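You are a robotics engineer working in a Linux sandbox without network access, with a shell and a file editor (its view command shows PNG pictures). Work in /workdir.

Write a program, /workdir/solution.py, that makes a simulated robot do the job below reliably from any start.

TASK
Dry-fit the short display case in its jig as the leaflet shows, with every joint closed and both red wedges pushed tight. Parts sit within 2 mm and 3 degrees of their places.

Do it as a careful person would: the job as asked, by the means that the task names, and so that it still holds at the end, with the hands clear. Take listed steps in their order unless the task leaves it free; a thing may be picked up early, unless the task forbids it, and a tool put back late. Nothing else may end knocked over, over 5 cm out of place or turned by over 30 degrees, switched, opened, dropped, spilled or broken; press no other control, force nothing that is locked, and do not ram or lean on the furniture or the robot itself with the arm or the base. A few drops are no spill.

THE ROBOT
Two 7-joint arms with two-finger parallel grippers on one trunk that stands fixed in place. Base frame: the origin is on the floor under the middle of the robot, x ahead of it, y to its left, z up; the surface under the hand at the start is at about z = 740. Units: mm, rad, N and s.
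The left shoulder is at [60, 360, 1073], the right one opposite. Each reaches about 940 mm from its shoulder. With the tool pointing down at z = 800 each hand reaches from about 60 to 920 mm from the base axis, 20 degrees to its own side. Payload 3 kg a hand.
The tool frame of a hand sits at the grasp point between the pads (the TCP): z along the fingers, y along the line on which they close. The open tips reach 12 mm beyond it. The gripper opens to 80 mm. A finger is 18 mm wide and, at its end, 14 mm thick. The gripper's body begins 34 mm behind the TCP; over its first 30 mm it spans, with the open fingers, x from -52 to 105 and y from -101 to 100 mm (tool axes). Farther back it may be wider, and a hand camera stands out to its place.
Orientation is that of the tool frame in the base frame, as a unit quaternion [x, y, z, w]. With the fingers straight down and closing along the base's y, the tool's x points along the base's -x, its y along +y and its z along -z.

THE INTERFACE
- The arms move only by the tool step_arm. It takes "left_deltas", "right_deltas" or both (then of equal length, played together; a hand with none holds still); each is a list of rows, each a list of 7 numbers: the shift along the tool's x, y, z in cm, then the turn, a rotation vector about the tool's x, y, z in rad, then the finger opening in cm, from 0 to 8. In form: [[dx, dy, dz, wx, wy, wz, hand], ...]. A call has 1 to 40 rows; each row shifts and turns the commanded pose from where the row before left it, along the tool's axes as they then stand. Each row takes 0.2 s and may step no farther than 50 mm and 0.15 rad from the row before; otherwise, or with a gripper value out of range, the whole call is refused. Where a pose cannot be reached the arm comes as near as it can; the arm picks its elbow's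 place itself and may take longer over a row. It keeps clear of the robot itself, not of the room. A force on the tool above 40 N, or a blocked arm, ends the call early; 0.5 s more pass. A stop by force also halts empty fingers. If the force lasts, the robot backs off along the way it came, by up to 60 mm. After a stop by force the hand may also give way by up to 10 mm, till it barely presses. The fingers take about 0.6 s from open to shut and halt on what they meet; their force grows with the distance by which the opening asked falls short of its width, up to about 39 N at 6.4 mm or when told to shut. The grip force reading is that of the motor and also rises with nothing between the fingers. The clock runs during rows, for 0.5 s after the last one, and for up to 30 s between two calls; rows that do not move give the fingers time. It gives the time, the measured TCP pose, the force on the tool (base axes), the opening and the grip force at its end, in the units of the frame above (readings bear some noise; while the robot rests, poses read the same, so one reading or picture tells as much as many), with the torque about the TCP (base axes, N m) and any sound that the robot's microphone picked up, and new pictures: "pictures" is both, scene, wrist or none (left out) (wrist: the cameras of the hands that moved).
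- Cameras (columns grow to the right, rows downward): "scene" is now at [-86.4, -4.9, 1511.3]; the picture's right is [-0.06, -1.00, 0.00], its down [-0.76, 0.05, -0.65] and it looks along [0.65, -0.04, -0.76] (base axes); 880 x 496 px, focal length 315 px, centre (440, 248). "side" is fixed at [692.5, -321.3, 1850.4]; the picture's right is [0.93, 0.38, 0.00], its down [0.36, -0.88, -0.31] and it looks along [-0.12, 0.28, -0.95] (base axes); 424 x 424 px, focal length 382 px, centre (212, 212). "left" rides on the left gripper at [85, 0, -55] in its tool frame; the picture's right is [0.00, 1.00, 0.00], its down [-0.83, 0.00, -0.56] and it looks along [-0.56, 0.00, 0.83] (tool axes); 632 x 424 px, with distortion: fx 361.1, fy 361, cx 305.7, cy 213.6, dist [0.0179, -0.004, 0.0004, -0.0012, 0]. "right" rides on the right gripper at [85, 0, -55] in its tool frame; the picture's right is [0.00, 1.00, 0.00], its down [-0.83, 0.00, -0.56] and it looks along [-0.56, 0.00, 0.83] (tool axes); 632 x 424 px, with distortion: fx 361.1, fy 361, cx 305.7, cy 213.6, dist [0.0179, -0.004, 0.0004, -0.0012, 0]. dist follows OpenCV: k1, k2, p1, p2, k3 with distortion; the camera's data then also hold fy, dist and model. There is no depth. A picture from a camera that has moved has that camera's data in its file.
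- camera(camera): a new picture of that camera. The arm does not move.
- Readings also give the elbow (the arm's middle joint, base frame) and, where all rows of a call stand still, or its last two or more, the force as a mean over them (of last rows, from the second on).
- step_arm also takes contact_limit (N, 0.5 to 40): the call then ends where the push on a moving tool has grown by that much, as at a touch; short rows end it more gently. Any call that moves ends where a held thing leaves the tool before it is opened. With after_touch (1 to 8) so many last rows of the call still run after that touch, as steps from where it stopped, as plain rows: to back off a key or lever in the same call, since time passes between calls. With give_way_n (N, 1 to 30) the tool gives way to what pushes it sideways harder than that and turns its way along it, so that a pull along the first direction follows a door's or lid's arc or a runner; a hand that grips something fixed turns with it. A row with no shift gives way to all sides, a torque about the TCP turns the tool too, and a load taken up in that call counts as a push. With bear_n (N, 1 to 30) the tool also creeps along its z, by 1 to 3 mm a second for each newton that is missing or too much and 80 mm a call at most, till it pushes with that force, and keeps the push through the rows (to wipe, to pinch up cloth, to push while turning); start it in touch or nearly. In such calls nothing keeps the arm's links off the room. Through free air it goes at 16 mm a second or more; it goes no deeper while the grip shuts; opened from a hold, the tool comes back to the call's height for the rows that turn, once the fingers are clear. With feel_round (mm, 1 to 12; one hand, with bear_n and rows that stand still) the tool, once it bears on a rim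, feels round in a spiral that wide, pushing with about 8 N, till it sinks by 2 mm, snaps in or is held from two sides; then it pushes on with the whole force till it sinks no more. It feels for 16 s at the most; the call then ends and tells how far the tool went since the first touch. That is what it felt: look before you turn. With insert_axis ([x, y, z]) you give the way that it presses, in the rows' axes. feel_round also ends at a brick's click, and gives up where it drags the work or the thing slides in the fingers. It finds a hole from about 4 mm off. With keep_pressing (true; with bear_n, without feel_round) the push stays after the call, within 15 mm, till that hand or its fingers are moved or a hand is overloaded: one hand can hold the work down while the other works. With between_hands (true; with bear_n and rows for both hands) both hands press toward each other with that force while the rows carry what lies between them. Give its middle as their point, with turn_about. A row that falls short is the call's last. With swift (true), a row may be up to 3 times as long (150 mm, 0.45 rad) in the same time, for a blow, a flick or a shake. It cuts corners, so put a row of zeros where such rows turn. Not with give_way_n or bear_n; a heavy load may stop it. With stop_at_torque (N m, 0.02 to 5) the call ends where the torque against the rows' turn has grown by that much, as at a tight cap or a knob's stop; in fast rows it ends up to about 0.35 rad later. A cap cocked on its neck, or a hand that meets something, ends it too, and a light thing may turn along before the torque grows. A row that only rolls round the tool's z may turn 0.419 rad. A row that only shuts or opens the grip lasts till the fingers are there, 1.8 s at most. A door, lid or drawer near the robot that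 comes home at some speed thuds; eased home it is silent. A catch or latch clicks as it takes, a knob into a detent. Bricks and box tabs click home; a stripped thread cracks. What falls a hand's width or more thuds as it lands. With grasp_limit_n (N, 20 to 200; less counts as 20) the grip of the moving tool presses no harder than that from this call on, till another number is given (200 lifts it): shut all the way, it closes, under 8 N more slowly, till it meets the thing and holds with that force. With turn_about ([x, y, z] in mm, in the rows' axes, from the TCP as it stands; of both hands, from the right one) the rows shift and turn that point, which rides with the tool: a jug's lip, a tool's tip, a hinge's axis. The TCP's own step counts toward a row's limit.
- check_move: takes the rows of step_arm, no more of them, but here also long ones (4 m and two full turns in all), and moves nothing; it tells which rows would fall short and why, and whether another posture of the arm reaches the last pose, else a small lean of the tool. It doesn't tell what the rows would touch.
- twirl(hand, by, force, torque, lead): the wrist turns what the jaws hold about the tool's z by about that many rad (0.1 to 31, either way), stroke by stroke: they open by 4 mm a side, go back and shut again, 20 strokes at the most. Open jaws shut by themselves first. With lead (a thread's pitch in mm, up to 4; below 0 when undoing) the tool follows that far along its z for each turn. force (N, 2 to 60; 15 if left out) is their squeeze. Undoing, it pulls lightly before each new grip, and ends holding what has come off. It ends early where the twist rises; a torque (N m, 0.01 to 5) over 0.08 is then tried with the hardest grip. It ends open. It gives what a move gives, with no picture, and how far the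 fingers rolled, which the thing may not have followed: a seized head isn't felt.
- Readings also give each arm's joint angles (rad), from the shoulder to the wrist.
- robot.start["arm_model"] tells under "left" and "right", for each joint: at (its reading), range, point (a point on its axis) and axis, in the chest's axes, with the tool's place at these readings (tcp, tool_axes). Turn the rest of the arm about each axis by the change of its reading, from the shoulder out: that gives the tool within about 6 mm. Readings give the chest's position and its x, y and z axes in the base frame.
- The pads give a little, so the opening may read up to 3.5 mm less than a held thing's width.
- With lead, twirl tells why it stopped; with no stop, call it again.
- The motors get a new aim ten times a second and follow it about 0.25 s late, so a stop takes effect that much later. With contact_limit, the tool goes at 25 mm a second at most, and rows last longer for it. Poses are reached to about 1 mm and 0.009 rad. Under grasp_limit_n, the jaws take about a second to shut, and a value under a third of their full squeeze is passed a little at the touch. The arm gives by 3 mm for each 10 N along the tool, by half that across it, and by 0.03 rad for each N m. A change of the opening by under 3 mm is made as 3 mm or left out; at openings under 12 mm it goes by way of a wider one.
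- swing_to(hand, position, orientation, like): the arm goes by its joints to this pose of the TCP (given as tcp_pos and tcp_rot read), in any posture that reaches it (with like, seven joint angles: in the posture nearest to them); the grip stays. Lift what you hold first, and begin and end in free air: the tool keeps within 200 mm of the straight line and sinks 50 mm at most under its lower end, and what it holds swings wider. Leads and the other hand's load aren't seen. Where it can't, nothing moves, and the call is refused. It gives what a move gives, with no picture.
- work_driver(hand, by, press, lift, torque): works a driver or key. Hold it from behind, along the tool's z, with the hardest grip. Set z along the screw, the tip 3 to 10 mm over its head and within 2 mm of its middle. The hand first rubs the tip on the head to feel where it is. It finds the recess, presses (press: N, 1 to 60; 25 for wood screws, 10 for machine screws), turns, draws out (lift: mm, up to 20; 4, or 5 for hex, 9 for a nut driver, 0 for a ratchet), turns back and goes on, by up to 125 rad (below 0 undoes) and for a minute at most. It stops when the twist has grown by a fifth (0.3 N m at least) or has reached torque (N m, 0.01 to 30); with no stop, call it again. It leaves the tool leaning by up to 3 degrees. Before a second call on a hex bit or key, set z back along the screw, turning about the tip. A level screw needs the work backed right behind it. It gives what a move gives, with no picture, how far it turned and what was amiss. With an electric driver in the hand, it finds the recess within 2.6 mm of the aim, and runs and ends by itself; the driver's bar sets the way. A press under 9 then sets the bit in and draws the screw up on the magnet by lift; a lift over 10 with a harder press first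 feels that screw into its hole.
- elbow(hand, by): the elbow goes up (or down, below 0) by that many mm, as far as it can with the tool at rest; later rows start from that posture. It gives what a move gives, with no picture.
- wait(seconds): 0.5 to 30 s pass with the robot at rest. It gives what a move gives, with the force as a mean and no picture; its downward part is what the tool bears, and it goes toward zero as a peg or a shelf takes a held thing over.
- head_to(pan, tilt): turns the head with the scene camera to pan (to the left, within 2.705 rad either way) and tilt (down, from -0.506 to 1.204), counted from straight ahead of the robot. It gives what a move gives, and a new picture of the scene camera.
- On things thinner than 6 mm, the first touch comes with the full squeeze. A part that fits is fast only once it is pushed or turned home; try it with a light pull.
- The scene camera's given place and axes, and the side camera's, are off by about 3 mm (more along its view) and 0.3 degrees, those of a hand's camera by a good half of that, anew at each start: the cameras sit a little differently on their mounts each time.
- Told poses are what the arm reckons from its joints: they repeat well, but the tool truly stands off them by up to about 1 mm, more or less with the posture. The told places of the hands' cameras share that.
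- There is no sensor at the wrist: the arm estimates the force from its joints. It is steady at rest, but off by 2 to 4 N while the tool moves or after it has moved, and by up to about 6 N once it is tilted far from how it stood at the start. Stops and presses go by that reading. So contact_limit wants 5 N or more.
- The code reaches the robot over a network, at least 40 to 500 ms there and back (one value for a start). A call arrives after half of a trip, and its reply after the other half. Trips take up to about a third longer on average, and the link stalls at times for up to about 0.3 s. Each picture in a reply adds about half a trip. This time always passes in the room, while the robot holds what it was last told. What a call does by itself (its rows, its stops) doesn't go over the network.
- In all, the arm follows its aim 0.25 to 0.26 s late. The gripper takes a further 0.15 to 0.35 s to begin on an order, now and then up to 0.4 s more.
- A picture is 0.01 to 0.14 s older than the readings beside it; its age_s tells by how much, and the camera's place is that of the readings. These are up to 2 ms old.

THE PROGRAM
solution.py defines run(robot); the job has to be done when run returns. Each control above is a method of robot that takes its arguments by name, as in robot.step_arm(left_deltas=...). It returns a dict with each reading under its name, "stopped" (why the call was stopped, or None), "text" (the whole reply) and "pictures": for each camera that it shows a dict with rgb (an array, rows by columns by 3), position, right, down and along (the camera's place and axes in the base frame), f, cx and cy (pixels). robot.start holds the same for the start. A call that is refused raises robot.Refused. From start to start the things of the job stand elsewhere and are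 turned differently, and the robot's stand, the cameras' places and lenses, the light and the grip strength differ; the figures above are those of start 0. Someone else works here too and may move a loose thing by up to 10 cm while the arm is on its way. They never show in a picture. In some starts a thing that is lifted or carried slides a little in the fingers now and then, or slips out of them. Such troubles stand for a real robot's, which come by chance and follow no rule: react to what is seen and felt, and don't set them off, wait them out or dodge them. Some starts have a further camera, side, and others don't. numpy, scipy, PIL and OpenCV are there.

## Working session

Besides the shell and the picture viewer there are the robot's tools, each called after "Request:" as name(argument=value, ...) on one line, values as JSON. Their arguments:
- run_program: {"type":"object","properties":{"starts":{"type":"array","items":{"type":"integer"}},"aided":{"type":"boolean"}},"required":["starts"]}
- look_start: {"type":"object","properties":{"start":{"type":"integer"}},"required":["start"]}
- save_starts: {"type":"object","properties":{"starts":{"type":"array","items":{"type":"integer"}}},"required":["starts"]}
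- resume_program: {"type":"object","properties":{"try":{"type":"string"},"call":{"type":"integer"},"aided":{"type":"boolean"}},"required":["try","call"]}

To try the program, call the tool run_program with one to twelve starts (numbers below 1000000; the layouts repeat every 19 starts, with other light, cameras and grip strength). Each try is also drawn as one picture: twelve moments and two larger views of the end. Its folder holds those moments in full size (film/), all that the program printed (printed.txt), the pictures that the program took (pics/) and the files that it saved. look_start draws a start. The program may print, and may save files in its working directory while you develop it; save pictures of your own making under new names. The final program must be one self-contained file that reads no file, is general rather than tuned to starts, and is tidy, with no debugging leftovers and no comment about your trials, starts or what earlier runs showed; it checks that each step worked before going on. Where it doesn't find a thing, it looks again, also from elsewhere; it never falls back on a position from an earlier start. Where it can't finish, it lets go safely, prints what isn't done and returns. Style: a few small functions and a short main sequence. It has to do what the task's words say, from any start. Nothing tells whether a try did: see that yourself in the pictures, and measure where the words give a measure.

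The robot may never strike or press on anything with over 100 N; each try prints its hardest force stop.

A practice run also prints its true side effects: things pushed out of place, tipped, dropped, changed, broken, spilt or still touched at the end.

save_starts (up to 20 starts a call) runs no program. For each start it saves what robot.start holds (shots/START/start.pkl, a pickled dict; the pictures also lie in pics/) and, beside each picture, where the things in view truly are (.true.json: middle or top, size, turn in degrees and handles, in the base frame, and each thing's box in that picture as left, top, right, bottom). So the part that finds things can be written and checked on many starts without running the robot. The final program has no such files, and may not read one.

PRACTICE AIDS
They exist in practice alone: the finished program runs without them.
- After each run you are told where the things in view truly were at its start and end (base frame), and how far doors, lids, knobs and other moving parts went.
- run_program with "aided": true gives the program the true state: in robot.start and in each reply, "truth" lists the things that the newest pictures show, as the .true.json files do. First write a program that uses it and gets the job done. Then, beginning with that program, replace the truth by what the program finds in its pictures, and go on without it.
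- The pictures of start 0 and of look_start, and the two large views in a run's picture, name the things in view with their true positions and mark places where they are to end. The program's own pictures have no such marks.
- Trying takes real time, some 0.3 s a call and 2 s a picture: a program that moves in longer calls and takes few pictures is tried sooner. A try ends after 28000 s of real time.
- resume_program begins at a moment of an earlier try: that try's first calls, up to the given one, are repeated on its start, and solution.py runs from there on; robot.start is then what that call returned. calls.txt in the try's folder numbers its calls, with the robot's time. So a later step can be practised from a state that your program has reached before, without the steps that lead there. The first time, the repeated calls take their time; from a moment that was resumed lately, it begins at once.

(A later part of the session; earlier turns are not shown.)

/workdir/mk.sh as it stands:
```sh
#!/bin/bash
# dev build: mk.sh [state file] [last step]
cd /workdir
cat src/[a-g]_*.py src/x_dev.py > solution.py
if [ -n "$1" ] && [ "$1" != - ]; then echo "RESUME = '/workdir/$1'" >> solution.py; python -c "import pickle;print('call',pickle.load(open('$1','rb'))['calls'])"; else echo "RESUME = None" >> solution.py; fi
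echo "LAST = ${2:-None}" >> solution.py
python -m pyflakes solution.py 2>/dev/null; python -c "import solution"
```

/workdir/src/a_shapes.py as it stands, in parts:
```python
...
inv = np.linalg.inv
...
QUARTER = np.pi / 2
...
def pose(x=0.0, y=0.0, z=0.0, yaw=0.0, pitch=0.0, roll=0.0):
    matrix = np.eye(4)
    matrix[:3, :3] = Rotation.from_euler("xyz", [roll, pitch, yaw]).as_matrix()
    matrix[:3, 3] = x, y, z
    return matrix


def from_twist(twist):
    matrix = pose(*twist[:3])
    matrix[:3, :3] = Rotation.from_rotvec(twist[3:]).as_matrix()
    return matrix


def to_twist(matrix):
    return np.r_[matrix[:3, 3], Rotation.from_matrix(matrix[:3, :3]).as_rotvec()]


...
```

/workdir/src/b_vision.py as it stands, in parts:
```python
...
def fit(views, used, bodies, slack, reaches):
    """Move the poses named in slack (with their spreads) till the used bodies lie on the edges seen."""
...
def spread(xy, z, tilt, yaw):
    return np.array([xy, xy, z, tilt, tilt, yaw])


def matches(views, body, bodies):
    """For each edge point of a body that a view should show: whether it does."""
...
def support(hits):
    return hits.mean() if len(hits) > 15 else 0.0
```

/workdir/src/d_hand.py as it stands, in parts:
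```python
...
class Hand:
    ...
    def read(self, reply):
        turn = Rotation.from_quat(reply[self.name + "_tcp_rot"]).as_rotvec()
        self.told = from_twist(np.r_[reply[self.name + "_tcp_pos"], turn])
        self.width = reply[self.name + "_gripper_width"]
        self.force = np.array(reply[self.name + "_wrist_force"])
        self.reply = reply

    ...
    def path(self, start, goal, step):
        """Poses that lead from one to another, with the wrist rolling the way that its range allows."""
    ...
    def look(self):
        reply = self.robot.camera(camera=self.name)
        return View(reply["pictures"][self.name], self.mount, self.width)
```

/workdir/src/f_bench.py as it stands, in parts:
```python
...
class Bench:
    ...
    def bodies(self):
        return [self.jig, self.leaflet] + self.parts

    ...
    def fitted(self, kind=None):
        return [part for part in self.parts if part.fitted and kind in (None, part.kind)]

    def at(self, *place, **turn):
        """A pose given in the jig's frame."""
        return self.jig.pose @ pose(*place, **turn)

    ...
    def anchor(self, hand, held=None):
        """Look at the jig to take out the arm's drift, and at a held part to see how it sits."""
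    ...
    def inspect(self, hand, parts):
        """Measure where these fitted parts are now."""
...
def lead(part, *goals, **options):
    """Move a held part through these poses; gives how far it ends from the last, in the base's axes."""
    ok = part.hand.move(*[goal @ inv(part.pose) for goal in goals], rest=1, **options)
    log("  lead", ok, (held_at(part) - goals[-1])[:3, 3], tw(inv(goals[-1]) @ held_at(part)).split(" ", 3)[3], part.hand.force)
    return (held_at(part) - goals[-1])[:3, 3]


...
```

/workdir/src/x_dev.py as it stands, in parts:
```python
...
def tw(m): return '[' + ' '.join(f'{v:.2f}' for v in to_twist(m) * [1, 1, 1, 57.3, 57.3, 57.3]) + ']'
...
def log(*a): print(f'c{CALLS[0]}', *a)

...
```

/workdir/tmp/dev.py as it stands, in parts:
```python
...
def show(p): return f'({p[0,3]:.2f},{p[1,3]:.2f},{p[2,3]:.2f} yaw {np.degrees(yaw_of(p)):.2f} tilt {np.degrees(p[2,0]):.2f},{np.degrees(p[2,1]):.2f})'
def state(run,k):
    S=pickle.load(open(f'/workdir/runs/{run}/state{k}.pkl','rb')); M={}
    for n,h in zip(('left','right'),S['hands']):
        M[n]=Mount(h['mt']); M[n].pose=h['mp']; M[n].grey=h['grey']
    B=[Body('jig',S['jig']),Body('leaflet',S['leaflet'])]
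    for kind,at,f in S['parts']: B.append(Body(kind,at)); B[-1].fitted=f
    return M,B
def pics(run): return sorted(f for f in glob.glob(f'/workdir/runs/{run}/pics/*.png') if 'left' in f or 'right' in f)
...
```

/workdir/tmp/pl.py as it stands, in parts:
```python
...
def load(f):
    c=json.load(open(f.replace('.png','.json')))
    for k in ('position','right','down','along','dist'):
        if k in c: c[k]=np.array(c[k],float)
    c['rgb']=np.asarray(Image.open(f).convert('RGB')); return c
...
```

```bash
cd /workdir; cat src/d_hand.py src/e_plan.py
```

```text
# ---------------------------------------------------------------- the hands

DOWN = np.diag([-1.0, 1.0, -1.0, 1.0])
TIP = 12.5


def tool_pose(x, y, z, yaw=0.0, pitch=0.0):
    """Fingers down; with yaw 0 the camera is on the robot's side, and pitch makes it look steeper."""
    return pose(x, y, z, yaw, pitch) @ DOWN


def raised(at, height):
    return pose(z=height) @ at


@lru_cache(None)
def gripper(opening):
    """The gripper's body and fingers in the tool frame."""
    return Shape([box(-52, 105, -101, 101, -110, -34), *finger_solids(opening)], 5)


class Hand:
    def __init__(self, robot, name):
        self.robot, self.name = robot, name
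        self.side = 1 if name == "left" else -1
        self.shoulder = np.add(robot.start["chest position"], robot.start["arm_model"][name]["point"][0])
        self.drift = np.eye(4)
        self.opening = 80.0
        self.read(robot.start)
        self.aim = self.told.copy()
        self.mount = Mount(inv(self.told) @ camera_pose(robot.start["pictures"][name]))

    def read(self, reply):
        turn = Rotation.from_quat(reply[self.name + "_tcp_rot"]).as_rotvec()
        self.told = from_twist(np.r_[reply[self.name + "_tcp_pos"], turn])
        self.width = reply[self.name + "_gripper_width"]
        self.force = np.array(reply[self.name + "_wrist_force"])
        self.reply = reply

    def where(self):
        """The tool's pose, with the drift between the arm's reckoning and the jig taken out."""
        return inv(self.drift) @ self.told

    def bearing(self, at):
        return np.arctan2(*(at[:3, 3] - self.shoulder)[1::-1])

    def roll(self, at):
        """How far the wrist's last joint is from the middle of its range with the tool at this pose."""
        return wrap(yaw_of(at) - self.bearing(at) + self.side * np.pi / 4)

    def spare(self, at):
        """How much farther the arm could stretch with the tool at this pose."""
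        flange = at[:3, 3] - 207 * at[:3, 2] - self.shoulder
        along = flange @ at[:3, 2]
        return 719 - np.hypot(norm(flange - along * at[:3, 2]) - 88, along)

    def drawn_in(self, at):
        """This pose, or one nearer to the shoulder if it is hard to reach."""
        while self.spare(at) < 12:
            at = pose(*(self.shoulder - at[:3, 3])[:2] * 0.01) @ at
        return at

    def path(self, start, goal, step):
        """Poses that lead from one to another, with the wrist rolling the way that its range allows."""
        turn = self.roll(goal) + self.bearing(goal) - self.roll(start) - self.bearing(start)
        tilt = to_twist(inv(pose(yaw=turn) @ start) @ goal)[3:]
        shift = goal[:3, 3] - start[:3, 3]
        count = int(np.ceil(max(norm(shift) / step, (abs(turn) + norm(tilt)) / min(0.14, step / 60), 1)))
        for share in np.arange(1, count + 1) / count:
            at = pose(yaw=share * turn) @ start @ from_twist(np.r_[0, 0, 0, share * tilt])
            at[:3, 3] = start[:3, 3] + share * shift
            yield at

    def row(self, at):
        """The row that takes the aim to this pose, in the whole tenths of a mm that the robot keeps."""
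        twist = to_twist(inv(self.aim) @ at)
        twist = np.r_[twist[:3].round(1), twist[3:].round(4)]
        self.aim = self.aim @ from_twist(twist)
        return [*map(float, (twist * [0.1, 0.1, 0.1, 1, 1, 1]).round(4)), self.opening / 10]

    def move(self, *goals, step=35.0, rest=0, **options):
        """Go through these poses; tells whether the arm got there without a stop."""
        rows = [self.row(at) for goal in goals for at in self.path(self.aim, self.drift @ goal, step)]
        rows += [[0.0] * 6 + [self.opening / 10]] * rest
        for first in range(0, len(rows), 40):
            self.read(self.robot.step_arm(**{self.name + "_deltas": rows[first:first + 40]}, **options))
            if self.reply["stopped"] or "out of reach" in self.reply["text"]:
                log("  STOP", self.reply["stopped"] or self.reply["text"][:300])
                self.aim = self.told.copy()
                return False
        return True

    def go(self, *goals, step=35.0):
        """A move through free air, after which the aim is drawn toward what the arm tells."""
        if not self.move(*goals, step=step, rest=1):
            raise Trouble(f"the {self.name} arm stopped on its way: {self.reply['stopped'] or 'out of reach'}")
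        self.aim = self.aim @ from_twist(0.25 * to_twist(inv(self.aim) @ self.told))

    def grip(self, opening):
        self.opening = float(opening)
        self.move(rest=3)

    def look(self):
        reply = self.robot.camera(camera=self.name)
        return View(reply["pictures"][self.name], self.mount, self.width)

# ---------------------------------------------------------------- choosing a grasp

# width across the pads; room left beside each pad; the pads' line in the part's frame; and the choices
# of height, of place along the part, of pitch in the pads and of tipping the part as they close.
Grip = namedtuple("Grip", "width room line heights offsets pitches tips")
LEANS = np.radians([0, -10, 10, -20, 20])
TIPS = np.radians([0, -6, 6, -12, 12, -17, 17, -22, 22])
GRIPS = {
    "side": Grip(16, 8, pose(), (43, 50), (0, -36, 36, -72, 72), LEANS, TIPS),
    "end": Grip(16, 8, pose(), (43, 50), (0, -30, 30), LEANS, TIPS),
    "board": Grip(47.6, 6, pose(), (14,), (-60, 60), (0,), (0,)),
    "wedge": Grip(37, 8, pose(y=2.8, yaw=-0.07), (23,), (0,), np.radians([0, -10, 10, -20, 20, -32, 32]), TIPS),
    "divider": Grip(5.8, 4.2, pose(), (34,), (0, -20, 20, -40, 40), LEANS, (0,)),
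}
Grasp = namedtuple("Grasp", "hand part hold pick opening goals cost")


@lru_cache(None)
def holds(kind):
    """The ways to hold a part: the tool's pose in its frame when held and when picking, opening and cost."""
    grip, found = GRIPS[kind], []
    for height, offset, pitch, tip, turn in product(*grip[3:], (0, np.pi)):
        hold = grip.line @ tool_pose(offset, 0, height, turn, pitch)
        pick = grip.line @ pose(z=abs(tip) * grip.width / 2, roll=tip) @ inv(grip.line) @ hold
        opening = round(grip.width + 2 * grip.room + 2 * abs(tip) * height)
        cost = height - grip.heights[0] + 0.4 * abs(offset) + 100 * abs(pitch) + 120 * abs(tip)
        found.append((hold, pick, opening, cost))
    return found


def gap(shape, at, bodies):
    """The least distance between a shape at this pose and the bodies."""
    points, least = apply(at, shape.points), 50.0
    for body in bodies:
        if norm(body.pose[:2, 3] - at[:2, 3]) < 400:
            least = min(least, clearance(points, body.solids()).min(),
                        clearance(apply(inv(at) @ body.pose, body.shape.points[::5]), shape.solids).min())
    return least


def strain(hand, at, spare):
    """A cost for working near the arm's limits, and an endless one beyond them."""
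    left, roll = hand.spare(at) - spare, np.degrees(abs(hand.roll(at)))
    return np.inf if left < 0 or roll > 155 else max(30 - left, 0) + max(roll - 100, 0) / 3


def fits(grasp, bodies):
    """Whether the gripper has room to pick the part and to bring it through its goals."""
    others = [body for body in bodies if body is not grasp.part]
    shape, picking = gripper(grasp.opening), grasp.part.pose @ grasp.pick
    letting_go = gripper(round(GRIPS[grasp.part.kind].width + 8))
    return (clearance(apply(inv(grasp.hold), grasp.part.shape.points), shape.solids[:1]).min() > 2
            and apply(picking, shape.points)[:, 2].min() > TABLE + 4 and gap(shape, picking, others) > 2.5
            and all(gap(letting_go, goal @ grasp.hold, others) > 0.5 for goal in grasp.goals))


def plan(hands, parts, goals, bodies, dearest=np.inf):
    """The cheapest grasp that brings one of the parts through these poses, if there is any."""
    options = []
    for hand, part in product(hands, parts):
        for turn in (0, np.pi) if part.kind in REVERSIBLE else (0,):
            turned = [goal @ pose(yaw=turn) for goal in goals]
            for hold, pick, opening, cost in holds(part.kind):
                if cost < dearest:
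                    cost += strain(hand, part.pose @ pick, 6)
                if cost < dearest:
                    cost += max(strain(hand, goal @ hold, 14) for goal in turned)
                    cost += 3 * abs(wrap(yaw_of(turned[-1] @ hold))) + 0.01 * norm((part.pose - goals[0])[:2, 3])
                if cost < dearest:
                    options.append(Grasp(hand, part, hold, pick, opening, turned, cost))
    return next((grasp for grasp in sorted(options, key=lambda grasp: grasp.cost) if fits(grasp, bodies)), None)
```

```bash
cd /workdir; cat src/f_bench.py src/g_steps.py src/x_dev.py; cat tmp/dev.py tmp/t5.py
```

```text
# ---------------------------------------------------------------- the bench

CARRY = 865.0


class Bench:
    """The two hands and all that is known of the things on the table."""

    def __init__(self, robot):
        self.hands = [Hand(robot, "left"), Hand(robot, "right")]
        self.busy = list(self.hands)
        self.jig = self.leaflet = None
        self.parts = []
        self.racks = []

    def bodies(self):
        return [self.jig, self.leaflet] + self.parts

    def loose(self, kind):
        return [part for part in self.parts if part.kind == kind and not part.fitted]

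    def fitted(self, kind=None):
        return [part for part in self.parts if part.fitted and kind in (None, part.kind)]

    def at(self, *place, **turn):
        """A pose given in the jig's frame."""
        return self.jig.pose @ pose(*place, **turn)

    def in_jig(self, part):
        return inv(self.jig.pose) @ part.pose

    def travel(self, hand, goal):
        """Bring the tool to a pose over the tops of the things, with the other hand out of the way."""
        for other in self.busy:
            if other is not hand:
                other.go(*self.way(other, tool_pose(380, other.side * 520, 1080)), step=48)
        self.busy = [hand]
        hand.go(*self.way(hand, goal))

    def way(self, hand, goal):
        start = inv(hand.drift) @ hand.aim
        high = [hand.drawn_in(raised(at, max(CARRY - at[2, 3], 0))) for at in (start, goal)]
        if self.leaflet is None or norm(to_twist(inv(start) @ goal) * [1, 1, 0, 300, 300, 300]) < 60:
            return [*high, goal]
        limit = self.leaflet.pose[0, 3] - 150
        back = [pose(min(limit + max(at[2, 3] - CARRY, 0) / 2 - at[0, 3], 0)) @ at for at in high]
        return [high[0], *back, high[1], goal]

    def photograph(self, hand, poses):
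        views = []
        hand.drift = np.eye(4)
        for at in poses:
            self.travel(hand, hand.drawn_in(at))
            views.append(hand.look())
        return views

    def scan(self, height):
        """Pictures of the whole table."""
        views = []
        for hand, lanes in zip(self.hands, ((100, 350, 600), (20, -190, -420))):
            hand.opening = 80.0
            taken = self.photograph(hand, [tool_pose(480, y, height, 0, 0.35) for y in lanes[::-1]]
                                    + [tool_pose(680, y, height, 0, 0.1) for y in lanes])
            hand.mount.grey = np.median(np.concatenate([view.image[view.free][::7] for view in taken]), 0)
            views += taken
        return views

    def find_jig(self, views):
        """Find the jig and the leaflet, and set the cameras right on the jig; gives the views taken for it."""
        found = find(views, "jig", 1, [])
        if not found:
            raise Trouble("the jig was not found")
        self.jig, close = found[0], []
        self.leaflet = find_leaflet(views, self.jig)
        for hand in self.hands[::-1]:
            close += self.photograph(hand, [self.jig.pose @ tool_pose(*place) for place in (
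                (-10, 0, 210, -hand.side * QUARTER, 0.35), (-70, 0, 150, 0, 0), (-10, 0, 210, 0, 0.55))])
        calibrate(views + close, self.jig)
        return close

    def survey(self, height=1060):
        """Find all the parts that are not fitted yet."""
        views = self.scan(height)
        if self.jig is None:
            views += self.find_jig(views)
        self.parts = self.fitted()
        for kind in GRIPS:
            missing = LOOKS[kind].count - len(self.fitted(kind))
            self.parts += find(views, kind, missing, self.bodies()) if missing else []
        log("found", [(p.kind[0], round(p.score, 2)) for p in self.parts if not p.fitted and p.score < 0.85], len(self.parts), [p.margin for p in self.loose("side") + self.loose("end")])
        self.racks += [copy(part) for part in self.loose("board") + self.loose("divider")]

    def anchor(self, hand, held=None):
        """Look at the jig to take out the arm's drift, and at a held part to see how it sits."""
        view = hand.look()
        slack = {view: spread(0.6, 0.5, 0.0008, 0.0008)}
        if held:
            slack[held] = np.array([4, 0.7, 2, 0.008, 0.03, 0.05])
        fit([view], [self.jig] + self.fitted() + [held] * bool(held), self.bodies(), slack, (6, 4, 3, 2, 2))
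        hand.drift = view.told @ inv(view.pose)
        log("anchor", tw(inv(view.told) @ view.pose), held and (show(held.pose), support(matches([view], held, self.bodies()))))

    def inspect(self, hand, parts):
        """Measure where these fitted parts are now."""
        hand.opening = 80.0
        y = np.mean([self.in_jig(part)[1, 3] for part in parts]).clip(-100, 100)
        views = self.photograph(hand, [self.jig.pose @ tool_pose(10, y + shift, 200, 0, 0.45) for shift in (-55, 55)])
        slack = {**{part: spread(3, 1, 0.01, 0.02) for part in parts},
                 **{view: spread(0.5, 0.5, 0.0008, 0.0008) for view in views}}
        fit(views, [self.jig] + self.fitted(), self.bodies(), slack, (7, 5, 4, 3, 2, 2))
        for part in parts:
            log("inspect", part.kind, show(self.in_jig(part)), round(support(matches(views, part, self.bodies())), 2))


def pick(bench, grasp):
    """Look at the part once more, grip it and lift it; tells whether it is in the hand."""
    hand, part, was = grasp.hand, grasp.part, grasp.part.pose
    hand.opening = 80.0
    views = bench.photograph(hand, [raised(was @ grasp.pick @ pose(20), 105)])
    score = support(refit(views, part, [body for body in bench.bodies() if body is not part]))
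    log("pick", hand.name, part.kind, show(part.pose), round(score, 2), "moved", tw(inv(was) @ part.pose), "cost", round(grasp.cost))
    if score < 0.6:
        return False
    at = part.pose @ grasp.pick
    hand.opening = grasp.opening
    hand.go(raised(at, 90), raised(at, 60), step=10)
    if hand.move(at, step=5, rest=1, contact_limit=8):
        hand.grip(0)
        log("  gripped", hand.width, hand.force, tw(inv(at) @ hand.told))
        if abs(hand.width + 1 - GRIPS[part.kind].width) < 3:
            part.hand, part.pose = hand, inv(grasp.hold)
            hand.go(raised(at, 25), step=8)
            return True
        hand.grip(grasp.opening)
    log("  pick failed", hand.reply["text"][:200])
    hand.go(raised(at, 60))
    return False


def take(bench, kind, goals):
    """Pick up a loose part of this kind so that it can be brought through these poses."""
    for _ in range(5):
        grasp = plan(bench.hands, bench.loose(kind), goals, bench.bodies())
        if grasp is None:
            raise Trouble("no grasp")
        if pick(bench, grasp):
            if grasp.goals[0][0, 0] * goals[0][0, 0] < -0.5:
                grasp.part.pose = grasp.part.pose @ pose(yaw=np.pi)
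            return grasp.part
        bench.survey()
    raise Trouble(f"no {kind} could be picked up")


def held_at(part):
    return part.hand.where() @ part.pose


def lead(part, *goals, **options):
    """Move a held part through these poses; gives how far it ends from the last, in the base's axes."""
    ok = part.hand.move(*[goal @ inv(part.pose) for goal in goals], rest=1, **options)
    log("  lead", ok, (held_at(part) - goals[-1])[:3, 3], tw(inv(goals[-1]) @ held_at(part)).split(" ", 3)[3], part.hand.force)
    return (held_at(part) - goals[-1])[:3, 3]


def bring(bench, part, at):
    """Carry a held part to over a pose, and measure how it sits in the hand."""
    bench.travel(part.hand, pose(z=TABLE + 76 - at[2, 3]) @ at @ inv(part.pose))
    bench.anchor(part.hand, part)


def set_down(part, at):
    """Lower a held part till it stands at this pose, and correct its height in the hand by that touch."""
    lead(part, raised(at, 4), step=5, contact_limit=8)
    high = lead(part, raised(at, -2.5), step=1.5, contact_limit=12)[2] - 2.5
    if abs(high) > 2.5:
        raise Trouble(f"the {part.kind} did not come down where it should")
    part.pose = inv(part.hand.where()) @ raised(held_at(part), -high)


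def let_go(part):
    hand = part.hand
    hand.move(hand.where(), step=2)
    part.pose, part.hand, part.fitted = held_at(part), None, True
    hand.grip(GRIPS[part.kind].width + 8)
    hand.go(raised(hand.where(), 35), step=10)

# ---------------------------------------------------------------- the leaflet's steps

def far_side(bench):
    start = bench.at(70, -0.7, 0, -QUARTER)
    part = take(bench, "side", [start])
    hand = part.hand
    bring(bench, part, start)
    set_down(part, start)
    lead(part, bench.at(73.8, -0.7, -0.5, -QUARTER), step=1, contact_limit=15)
    let_go(part)
    bench.inspect(hand, [part])


def slide_in(bench, part, x, ys, yaw):
    """Slide a held part forward into its joints, which end at x; ys are the lines to try."""
    for y in ys:
        lead(part, bench.at(x - 20, y, -0.8, yaw), step=1, contact_limit=15)
        if lead(part, bench.at(x - 12, y, -0.8, yaw), step=1, contact_limit=12)[0] > -2:
            if lead(part, bench.at(x + 2, y, -0.8, yaw), step=1.5, contact_limit=20)[0] > -3.5:
                return
    raise Trouble(f"the {part.kind} does not go into its joint")


def left_end(bench):
    start = bench.at(-20, 151, 0)
    part = take(bench, "end", [start])
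    hand = part.hand
    bring(bench, part, start)
    set_down(part, start)
    slide_in(bench, part, 0.5, (153.3, 152.6, 153.8), 0)
    let_go(part)
    bench.inspect(hand, bench.fitted())


def drag(bench, hand, part, goals):
    """Press the fingertips on a part's top and move it along."""
    def press(at, depth):
        return raised(at @ tool_pose(0, 0, part.shape.high[2] + TIP, yaw_of(bench.jig.pose) - yaw_of(at)), -depth)

    hand.opening = 14.0
    hand.go(press(part.pose, -30), press(part.pose, -8), step=10)
    bench.anchor(hand)
    for at in [part.pose] + goals:
        ok = hand.move(press(at, 2.5), step=2, rest=1, contact_limit=15)
        log("  drag", ok, tw(inv(press(at, 0)) @ hand.where()), hand.force)
    hand.go(press(goals[-1], -15), step=8)


def board(bench):
    count = len(bench.fitted("board"))
    y = bench.in_jig(bench.fitted("side")[0])[1, 3] + 119.4 - 47.8 * count
    back = -34 if count == 0 else -23
    start = bench.at(back, y - 1.5, 6)
    part = take(bench, "board", [start])
    hand = part.hand
    bring(bench, part, start)
    set_down(part, start)
    let_go(part)
    log("  released at", show(bench.in_jig(part)))
    part.pose = bench.at(*bench.in_jig(part)[:2, 3], 6)
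    drag(bench, hand, part, [bench.at(-10, y, 6), bench.at(3.5, y, 6)])
    part.pose = bench.at(1, y, 6)
    bench.inspect(hand, bench.fitted()[-3:])


def right_end(bench):
    y = bench.in_jig(bench.fitted("side")[0])[1, 3] - 153.2
    start = bench.at(-20, y - 1, 0, np.pi)
    part = take(bench, "end", [start])
    hand = part.hand
    bring(bench, part, start)
    set_down(part, start)
    slide_in(bench, part, 0.5, y + np.array([0, 0.7, -0.7]), np.pi)
    let_go(part)
    bench.inspect(hand, [part])


def near_side(bench):
    y = np.mean([apply(bench.in_jig(end), np.array([[-72, 0, 0], [72, 0, 0]]))[k, 1] for k, end in enumerate(bench.fitted("end"))])
    start = bench.at(-92, y, 0, QUARTER)
    part = take(bench, "side", [start])
    hand = part.hand
    bring(bench, part, start)
    set_down(part, start)
    slide_in(bench, part, -71.5, y + np.array([0, 0.7, -0.7]), QUARTER)
    let_go(part)
    bench.inspect(hand, bench.fitted("side") + bench.fitted("end"))


STEPS = [Bench.survey, far_side, left_end] + [board] * 6 + [right_end, near_side]

import os, pickle, time
np.set_printoptions(precision=2, suppress=True, linewidth=170)
def show(p): return f'({p[0,3]:.2f},{p[1,3]:.2f},{p[2,3]:.2f} yaw {np.degrees(yaw_of(p)):.2f} tilt {np.degrees(p[2,0]):.2f},{np.degrees(p[2,1]):.2f})'
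def tw(m): return '[' + ' '.join(f'{v:.2f}' for v in to_twist(m) * [1, 1, 1, 57.3, 57.3, 57.3]) + ']'
CALLS = [0]
def log(*a): print(f'c{CALLS[0]}', *a)

class Counting:
    def __init__(self, robot): self._r = robot; self.start = robot.start
    def __getattr__(self, name):
        def call(**k):
            CALLS[0] += 1
            return getattr(self._r, name)(**k)
        return call

def dump(bench, k):
    state = dict(calls=CALLS[0], step=k, jig=bench.jig.pose, leaflet=bench.leaflet.pose, busy=[h.name for h in bench.busy],
                 parts=[(p.kind, p.pose, p.fitted) for p in bench.parts], racks=[(p.kind, p.pose) for p in bench.racks],
                 hands=[dict(aim=h.aim, told=h.told, drift=h.drift, opening=h.opening, width=h.width, mt=h.mount.told, mp=h.mount.pose, grey=h.mount.grey) for h in bench.hands])
    pickle.dump(state, open(f'state{k}.pkl', 'wb'))
    log(f'== state {k} saved')

def restore(robot, file):
    state = pickle.load(open(file, 'rb'))
    robot.start = pickle.load(open('/workdir/shots/0/start.pkl', 'rb'))
    bench = Bench(robot)
    bench.jig, bench.leaflet = Body('jig', state['jig']), Body('leaflet', state['leaflet'])
    for kind, at, fitted in state['parts']:
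        bench.parts.append(Body(kind, at)); bench.parts[-1].fitted = fitted
    bench.racks = [Body(*r) for r in state['racks']]
    bench.busy = [h for h in bench.hands if h.name in state['busy']]
    for h, s in zip(bench.hands, state['hands']):
        h.aim, h.told, h.drift, h.opening, h.width = s['aim'], s['told'], s['drift'], s['opening'], s['width']
        h.mount.told, h.mount.pose, h.mount.grey = s['mt'], s['mp'], s['grey']
    CALLS[0] = state['calls']
    return bench, state['step']

def run(robot):
    robot = Counting(robot)
    bench, first = restore(robot, RESUME) if RESUME else (Bench(robot), 0)
    for k, step in list(enumerate(STEPS))[first:LAST]:
        t = time.time()
        log('==', k, step.__name__)
        try:
            step(bench)
        except Trouble as trouble:
            log('TROUBLE', trouble); return
        log('took', round(time.time() - t), 's real, t =', max(h.reply['t'] for h in bench.hands))
        dump(bench, k + 1)
import sys,json,glob,pickle,time,numpy as np,cv2
from PIL import Image
np.set_printoptions(precision=2,suppress=True,linewidth=170)
import os
for f in ('a_shapes','b_vision','c_find','d_hand','e_plan'):
    if os.path.exists(f'/workdir/src/{f}.py'): exec(compile(open(f'/workdir/src/{f}.py').read(),f,'exec'))
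def loadpic(f):
    c=json.load(open(f.replace('.png','.json')))
    for k in ('position','right','down','along','dist'):
        if k in c: c[k]=np.array(c[k],float)
    c['rgb']=np.asarray(Image.open(f).convert('RGB')); return c
KIND={'grooved cherry side':('side',0),'cherry end piece':('end',-90),'red wedge':('wedge',0),'walnut back board':('board',90),'short maple divider':('divider',90)}
def truth(s):
    T=json.load(open(f'/workdir/shots/{s%19}/pics/000_scene.true.json'))['things']
    return [Body(KIND[t['name']][0],pose(*t['centre'][:2],t['foot_top_z'][0],np.radians(t['yaw']+KIND[t['name']][1]))) for t in T]
def loadviews(run,s,n=9):
    d=pickle.load(open(f'/workdir/shots/{s}/start.pkl','rb')); out={}
    for h in('left','right'):
        T=from_twist(np.r_[d[h+'_tcp_pos'],Rotation.from_quat(d[h+'_tcp_rot']).as_rotvec()])
        m=Mount(inv(T)@camera_pose(d['pictures'][h]))
        out[h]=[View(loadpic(f),m,80.1) for f in sorted(glob.glob(f'{run}/pics/*_{h}.png'))[1:1+n]]
    return out
def draw(view,bodies,sc=2,gamma=.75):
    im=cv2.resize(((view.image.clip(0,255)/255)**gamma*255).astype('uint8'),None,fx=sc,fy=sc,interpolation=cv2.INTER_CUBIC)
    for b in bodies:
        seen=view.visible(b,bodies)
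        for p in view.project(apply(view.placed(b),b.shape.points[seen])): cv2.circle(im,tuple(int(v) for v in ((p+.5)*sc-.5).round()),1 if sc>=2 else 0,(0,255,255),-1)
    return im[::-1,::-1]
def sheet(ims,cols,out='/workdir/tmp/a.png'):
    ims=list(ims)
    while len(ims)%cols: ims.append(np.zeros_like(ims[0]))
    Image.fromarray(np.vstack([np.hstack(ims[i:i+cols]) for i in range(0,len(ims),cols)])).save(out)
STARTS=[1,2,3,5,6,7,9,12,14,15,16,17]
def survey_views(s,n=6):
    V=loadviews(f'/workdir/runs/006_start{s}',s,n)
    for h in V: V[h][0].mount.grey=np.median(np.concatenate([v.image[v.free][::7] for v in V[h][:6]]),0)
    return V
def show(p): return f'({p[0,3]:.2f},{p[1,3]:.2f},{p[2,3]:.2f} yaw {np.degrees(yaw_of(p)):.2f} tilt {np.degrees(p[2,0]):.2f},{np.degrees(p[2,1]):.2f})'
def state(run,k):
    S=pickle.load(open(f'/workdir/runs/{run}/state{k}.pkl','rb')); M={}
    for n,h in zip(('left','right'),S['hands']):
        M[n]=Mount(h['mt']); M[n].pose=h['mp']; M[n].grey=h['grey']
    B=[Body('jig',S['jig']),Body('leaflet',S['leaflet'])]
    for kind,at,f in S['parts']: B.append(Body(kind,at)); B[-1].fitted=f
    return M,B
def pics(run): return sorted(f for f in glob.glob(f'/workdir/runs/{run}/pics/*.png') if 'left' in f or 'right' in f)
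def viewof(f,M,opening=80): return View(loadpic(f),M['left' if 'left' in f else 'right'],opening)
def tw(m): return '[' + ' '.join(f'{v:.2f}' for v in to_twist(m) * [1, 1, 1, 57.3, 57.3, 57.3]) + ']'
def log(*a): print(*a)
exec(open('/workdir/tmp/dev.py').read())
run='011_start0'; M,B=state(run,1); v=viewof(pics(run)[-1],M,15.7)
ims=[]
b=Body('side',inv(tool_pose(0,0,43,np.pi))); b.hand=True
for sp in (np.array([4, 1, 2, 0.008, 0.03, 0.01]),np.array([.6, 1, .5, 0.005, 0.003, 0.006])):
  for x,y in product((-3,0,3),(-1.2,0,1.2)):
    t=time.time(); b.pose=inv(tool_pose(0,0,43,np.pi))@pose(x,y)
    fit([v],[b],[b],{b:sp},(8,6,5,4,3,2,2)); m=matches([v],b,[b]); print(x,y,show(b.pose),round(support(m),2),len(m),round(time.time()-t,2))
    if x==0 and y==-1.2: ims.append(draw(v,[b],1.3))
sheet(ims,2)
```

View /workdir/start0/pics/000_scene.png

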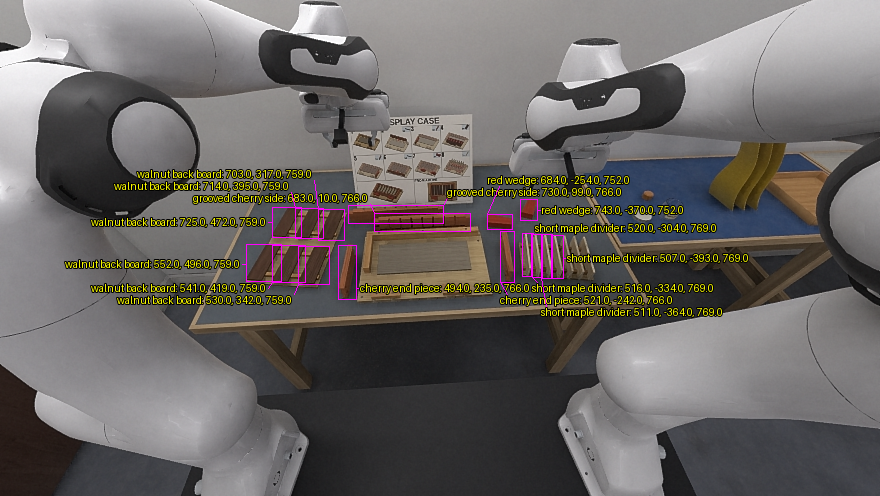

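```bash
cd /workdir; ls runs/011_start0 runs/011_start0/pics; cat runs/011_start0/printed.txt; cat runs/007_start0/printed.txt
```

```text
runs/011_start0:
calls.txt
film
film.png
pics
printed.txt
solution.py
state1.pkl

runs/011_start0/pics:
000_left.json
000_left.png
000_right.json
000_right.png
000_scene.json
000_scene.png
000_side.json
000_side.png
004_left.json
004_left.png
006_left.json
006_left.png
009_left.json
009_left.png
011_left.json
011_left.png
014_left.json
014_left.png
016_left.json
016_left.png
020_right.json
020_right.png
022_right.json
022_right.png
025_right.json
025_right.png
028_right.json
028_right.png
030_right.json
030_right.png
033_right.json
033_right.png
036_right.json
036_right.png
038_right.json
038_right.png
041_right.json
041_right.png
045_left.json
045_left.png
047_left.json
047_left.png
050_left.json
050_left.png
054_right.json
054_right.png
062_right.json
062_right.png
c0 == 0 survey
c39 found [('w', np.float64(0.61)), ('d', np.float64(0.83))] 19 [[-259, 354, -98, 526, -303, 522], [758, 334, 946, 337, 375, 336], [388, 272], [274, 320]]
c39 took 99 s real, t = 82.9
c39 == state 1 saved
c39 == 1 far_side
c42 pick right side (683.38,11.02,740.29 yaw -90.07 tilt -0.03,0.18) 0.96 moved [-0.15 0.30 0.27 0.03 -0.03 -0.10] cost 5
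c45   gripped 15.7 [-1.   0.9  1.5] [0.30 -0.96 -0.11 -0.10 0.12 -0.07]
c48 anchor [0.34 0.43 -0.22 -0.00 0.02 -0.00] ('(2.24,0.23,42.52 yaw -179.58 tilt -0.74,-0.12)', np.float64(0.509090909090909))
c49   STOP stopped in row 14 (right hand): the force on the tool changed by as much as was asked; the commanded pose now lies on the row's line, as far along as the tool got
c49   lead False [-0.07  0.07  8.05] 0.03 0.44 -0.32] [-1.  -0.6  1.7]
c50   STOP stopped in row 6 (right hand): the force on the tool changed by as much as was asked; the commanded pose now lies on the row's line, as far along as the tool got
c50   lead False [-0.07  0.17 14.55] 0.03 0.44 -0.32] [-0.5 -0.5  0.2]
c50 TROUBLE the side did not come down where it should
c0 == 0 survey
c39 took 74 s real, t = 75.8
c39 == state 1 saved
c39 == 1 far_side
c42 pick right side (683.11,10.74,740.25 yaw -90.08 tilt -0.03,0.27) 0.94 [(52, 243), (28, 243), (103, 234), (34, 234), (44, 215), (24, 225)] moved [0.18 0.05 0.22 0.01 -0.01 -0.09] cost 5
c46   gripped 15.7 [-1.2  1.   2.1] [-0.28 0.41 -0.45 0.13 -0.05 -0.08]
c49 anchor [0.38 0.18 -0.39 -0.00 0.02 -0.01] ('(-0.00,-0.36,42.38 yaw 179.83 tilt -0.01,0.13)', np.float64(0.05045871559633028))
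c52   set down True [-0.86 0.67 1.49 -0.14 0.11 0.19] [-3.5 -2.2  8.9]
c53   slide True [-0.86 -0.73 2.69 -0.14 0.11 0.03] [-5.4 -1.2  7.3]
c60 inspect side (72.42,0.65,-0.10 yaw -89.97 tilt -0.01,0.13) 0.83
c60 took 34 s real, t = 139.4
c60 == state 2 saved
c60 == 2 left_end
c63 pick left end (493.20,235.85,739.96 yaw -1.65 tilt -0.01,0.22) 1.0 [(46, 91), (45, 90)] moved [-0.52 -0.09 0.30 -0.00 0.01 -0.03] cost 1
c67   gripped 15.7 [-2.  -2.1  2.2] [0.08 -0.79 0.26 0.22 -0.13 -0.16]
c70 anchor [0.39 0.23 -0.11 0.00 0.01 0.00] ('(0.56,0.31,43.03 yaw 0.07 tilt 0.09,0.13)', np.float64(0.5652173913043478))
c73   set down True [0.58 -0.85 -0.40 -0.04 -0.01 0.06] [-1.2  0.5  7.7]
c74   slide True [-0.32 -0.85 0.60 -0.04 -0.01 0.06] [ 0.8 -1.7  5.1]
c75   slide False [-17.82 -0.44 0.70 -0.15 -0.01 -0.06] [ 0.9 -2.5  2.4]
c82 inspect side (71.57,0.24,-0.22 yaw -90.22 tilt -0.07,-0.07) 0.83
c82 inspect end (-15.12,152.26,-0.27 yaw -0.02 tilt -0.16,0.03) 0.88
c82 took 24 s real, t = 177.9
c82 == state 3 saved
c82 == 3 board
c82 TROUBLE no grasp
```

```bash
cd /workdir; python - <<'E'
import re
p='src/f_bench.py'; s=open(p).read()
a=s.index('    def anchor(self'); b=s.index('    def inspect(self')
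s=s[:a]+'''    def anchor(self, hand):
        """Look at the jig to take out the arm's drift; gives the view."""
        view = hand.look()
        fit([view], [self.jig] + self.fitted(), self.bodies(), {view: spread(0.6, 0.5, 0.0008, 0.0008)}, (5, 4, 3, 2, 2))
        hand.drift = view.told @ inv(view.pose)
        log("anchor", tw(inv(view.told) @ view.pose))
        return view

'''+s[b:]
s=s.replace('''            part.hand, part.pose = hand, inv(grasp.hold)
''','''            missed = from_twist(to_twist(inv(hand.told) @ at) * [1, 0, 1, 0, 1, 0])
            part.hand, part.pose = hand, missed @ inv(grasp.hold)
''')
s=s.replace('''    bench.anchor(part.hand, part)
''','''    gauge(bench.anchor(part.hand), part)
''')
s=s.replace('''def bring(bench''','''def gauge(view, part):
    """Measure how a part sits in the hand; where it is not found as it was, it has slid."""
    was = part.pose
    kept = [pose(0, y) for y in (-1.2, 0, 1.2)], [0.6, 1, 0.5, 0.005, 0.003, 0.006]
    slid = [pose(x, 0, z, pitch=pitch) for x, z, pitch in product((-4, 0, 4), (0, 4), (-0.06, 0, 0.06))], [4, 1, 4, 0.005, 0.06, 0.006]
    for starts, slack in (kept, slid):
        results = []
        for start in starts:
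            part.pose = start @ was
            fit([view], [part], [part], {part: np.array(slack)}, (8, 6, 5, 4, 3, 2, 2))
            results.append((support(matches([view], part, [part])), part.pose))
        score, part.pose = max(results, key=lambda result: result[0])
        log("  gauge", round(score, 2), tw(part.pose @ inv(was)), show(part.pose))
        if score > 0.75:
            return
    part.pose = was


def bring(bench''')
open(p,'w').write(s)
p='src/g_steps.py'; s=open(p).read()
s=s.replace("start = bench.at(70, -0.7, 0, -QUARTER)","start = bench.at(69.5, -3, 0, -QUARTER)")
s=s.replace("    lead(part, bench.at(73.8, -0.7, -0.5, -QUARTER), step=1, contact_limit=15)\n","    gauge(bench.anchor(hand), part)\n    lead(part, bench.at(71, -0.7, -0.3, -QUARTER), bench.at(73.8, -0.7, -0.5, -QUARTER), step=1, contact_limit=15)\n")
open(p,'w').write(s)
E
./mk.sh runs/011_start0/state1.pkl 5
```

```text
call 39
```

Request:
resume_program(try="011_start0", call=39)

```text
start 0: the program ran to its end; ended at 192 s after 55 calls; force stops 1, the hardest at 51 N; side effects: case end1 is still touched; picture: runs/012_start0/film.png
truly, at the start (base frame, mm): grooved cherry side middle [683.0, 10.0, 766.0], turned -90.0 degrees; grooved cherry side middle [730.0, 99.0, 766.0], turned 91.0 degrees; cherry end piece middle [494.0, 235.0, 766.0], turned 88.0 degrees; red wedge middle [684.0, -254.0, 752.0], turned 79.0 degrees; cherry end piece middle [521.0, -242.0, 766.0], turned -95.0 degrees; red wedge middle [743.0, -370.0, 752.0], turned 157.0 degrees; walnut back board middle [552.0, 496.0, 759.0], turned -98.0 degrees; walnut back board middle [541.0, 419.0, 759.0], turned -98.0 degrees; walnut back board middle [530.0, 342.0, 759.0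], turned -98.0 degrees; walnut back board middle [725.0, 472.0, 759.0], turned -98.0 degrees; walnut back board middle [714.0, 395.0, 759.0], turned -98.0 degrees; walnut back board middle [703.0, 317.0, 759.0], turned -98.0 degrees; short maple divider middle [520.0, -304.0, 769.0], turned -99.0 degrees; short maple divider middle [516.0, -334.0, 769.0], turned -99.0 degrees; short maple divider middle [511.0, -364.0, 769.0], turned -99.0 degrees; short maple divider middle [507.0, -393.0, 769.0], turned -99.0 degrees
truly, at the end (base frame, mm): grooved cherry side middle [612.0, 9.0, 778.0], turned -90.0 degrees; grooved cherry side middle [730.0, 99.0, 766.0], turned 91.0 degrees; cherry end piece middle [540.0, 160.0, 778.0], turned 91.0 degrees; red wedge middle [684.0, -254.0, 752.0], turned 79.0 degrees; cherry end piece middle [521.0, -242.0, 766.0], turned -95.0 degrees; red wedge middle [743.0, -370.0, 752.0], turned 157.0 degrees; walnut back board middle [552.0, 496.0, 759.0], turned -98.0 degrees; walnut back board middle [541.0, 419.0, 759.0], turned -98.0 degrees; walnut back board middle [507.0, 126.0, 761.0], turned -88.0 degrees; walnut back board middle [725.0, 472.0, 759.0], turned -98.0 degrees; walnut back board middle [714.0, 395.0, 759.0], turned -98.0 degrees; walnut back board middle [703.0, 317.0, 759.0], turned -98.0 degrees; short maple divider middle [520.0, -304.0, 769.0], turned -99.0 degrees; short maple divider middle [516.0, -334.0, 769.0], turned -99.0 degrees; short maple divider middle [511.0, -364.0, 769.0], turned -99.0 degrees; short maple divider middle [507.0, -393.0, 769.0], turned -99.0 degrees
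8] cost 5
c45   gripped 16.0 [0.1 0.9 0.9] [0.01 -0.46 0.17 0.06 0.12 -0.06]
c48 anchor [0.28 0.62 -0.34 -0.01 0.01 -0.01]
c48   gauge 0.96 [0.41 1.30 0.36 0.13 -0.05 -0.08] (0.27,1.20,43.18 yaw 179.92 tilt 0.17,-0.13)
c49   lead True [-0.17 -0.24 -0.24] -0.13 0.07 0.11] [-0.9  1.9 -0.8]
c50   lead True [ 0.35 -0.15  2.76] 0.04 0.07 0.11] [-1.9  0.5  4.3]
c51 anchor [0.00 0.10 -0.28 -0.00 0.00 -0.00]
c51   gauge 0.95 [0.01 0.06 -0.18 0.01 0.01 -0.03] (0.29,1.25,43.26 yaw 179.89 tilt 0.16,-0.14)
c52   lead True [-2.68 -0.01  0.63] -0.36 -0.01 -0.03] [-7.1 -1.9  3.5]
c59 inspect side (72.21,0.61,-0.22 yaw -89.98 tilt -0.03,0.11) 0.79
c59 took 26 s real, t = 123.3
c59 == state 2 saved
c59 == 2 left_end
c62 pick left end (493.79,235.65,740.06 yaw -1.64 tilt -0.04,0.23) 0.9 moved [0.05 -0.15 0.21 -0.01 0.03 -0.04] cost 1
c65   gripped 15.7 [-0.7  1.6  3.7] [-0.29 0.04 -0.44 0.00 -0.03 0.19]
c68 anchor [0.19 0.20 0.20 -0.00 0.01 -0.00]
c68   gauge 0.98 [-0.36 0.45 0.11 0.03 0.02 0.00] (-0.04,0.42,43.55 yaw 0.00 tilt 0.05,0.03)
c69   lead True [0.4  0.76 0.02] 0.19 -0.17 -0.33] [-0.8 -1.5  0.9]
c70   lead True [ 0.8  -0.32  2.02] 0.07 -0.05 0.25] [-1.7 -0.3  8.1]
c71   lead True [ 0.38 -1.02  0.7 ] 0.07 -0.28 0.02] [-0.2 -2.6  4.4]
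c72   lead True [-0.12 -0.82  0.8 ] 0.07 -0.28 0.13] [-4.  -3.3  4.6]
c73   lead True [-1.72 -0.73  0.6 ] 0.19 -0.28 0.02] [-6.4 -2.3  5.8]
c80 inspect side (72.28,0.38,-0.37 yaw -90.03 tilt -0.01,0.08) 0.87
c80 inspect end (0.54,152.24,-0.19 yaw -0.13 tilt 0.14,-0.00) 0.86
c80 took 24 s real, t = 164.8
c80 == state 3 saved
c80 == 3 board
c82 pick left board (530.20,342.47,755.39 yaw -8.06 tilt -0.06,-0.01) 0.96 moved [0.42 0.02 -0.35 0.01 0.01 -0.07] cost 26
c85   gripped 46.5 [-0.4 -1.4  1.5] [-0.40 -0.03 -0.25 0.13 0.27 -0.15]
c88 anchor [0.00 0.27 0.06 -0.01 0.00 0.00]
c88   gauge 0.9 [-0.55 0.19 -0.37 -0.02 0.05 0.14] (-60.20,0.05,13.64 yaw 0.14 tilt -0.23,-0.02)
c89   lead True [ 0.84  0.06 -0.57] 0.24 0.01 -0.12] [ 0.5 -1.1  3.2]
c90   lead True [0.65 0.32 2.11] 0.02 -0.45 -0.01] [-1.2 -1.   6.7]
c93   released at (-33.35,118.60,6.10 yaw -0.01 tilt 0.45,0.02)
c94   STOP stopped in row 4 (left hand): the force on the tool passed its limit at 51 N (the readings are from after the stop); the commanded pose is now the measured one
c94 TROUBLE the left arm stopped on its way: stopped in row 4 (left hand): the force on the tool passed its limit at 51 N (the readings are from after the stop); the commanded pose is now the measured one
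```

```bash
cd /workdir; cat > tmp/t6.py <<'E'
exec(open('/workdir/tmp/dev.py').read())
run='012_start0'; M,B=state(run,2); P=pics(run); print([os.path.basename(p) for p in P]); print(show(B[0].pose))
E
python tmp/t6.py; python - <<'E'
import json
for t in json.load(open('/workdir/shots/0/pics/000_scene.true.json'))['things'][:3]: print(t)
print({k:v for k,v in json.load(open('/workdir/shots/0/pics/000_scene.true.json')).items() if k!='things'})
E
```

```text
['051_left.png', '055_right.png', '063_right.png', '067_right.png', '074_right.png', '077_right.png', '081_left.png', '088_left.png', '100_left.png', '103_left.png', '105_left.png', '112_left.png']
(539.75,10.83,752.10 yaw -0.02 tilt 0.00,0.01)
{'name': 'grooved cherry side', 'centre': [683.0, 10.0, 766.0], 'size': [320.0, 16.0, 52.0], 'yaw': -90.0, 'tilt': 0, 'foot_top_z': [740.0, 792.0], 'box': [374, 213, 470, 231]}
{'name': 'grooved cherry side', 'centre': [730.0, 99.0, 766.0], 'size': [320.0, 16.0, 52.0], 'yaw': 91.0, 'tilt': 0, 'foot_top_z': [740.0, 792.0], 'box': [348, 205, 443, 223]}
{'name': 'cherry end piece', 'centre': [494.0, 235.0, 766.0], 'size': [16.0, 160.0, 52.0], 'yaw': 88.0, 'tilt': 0, 'foot_top_z': [740.0, 792.0], 'box': [338, 245, 356, 299]}
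{'time_s': 0.0}
```

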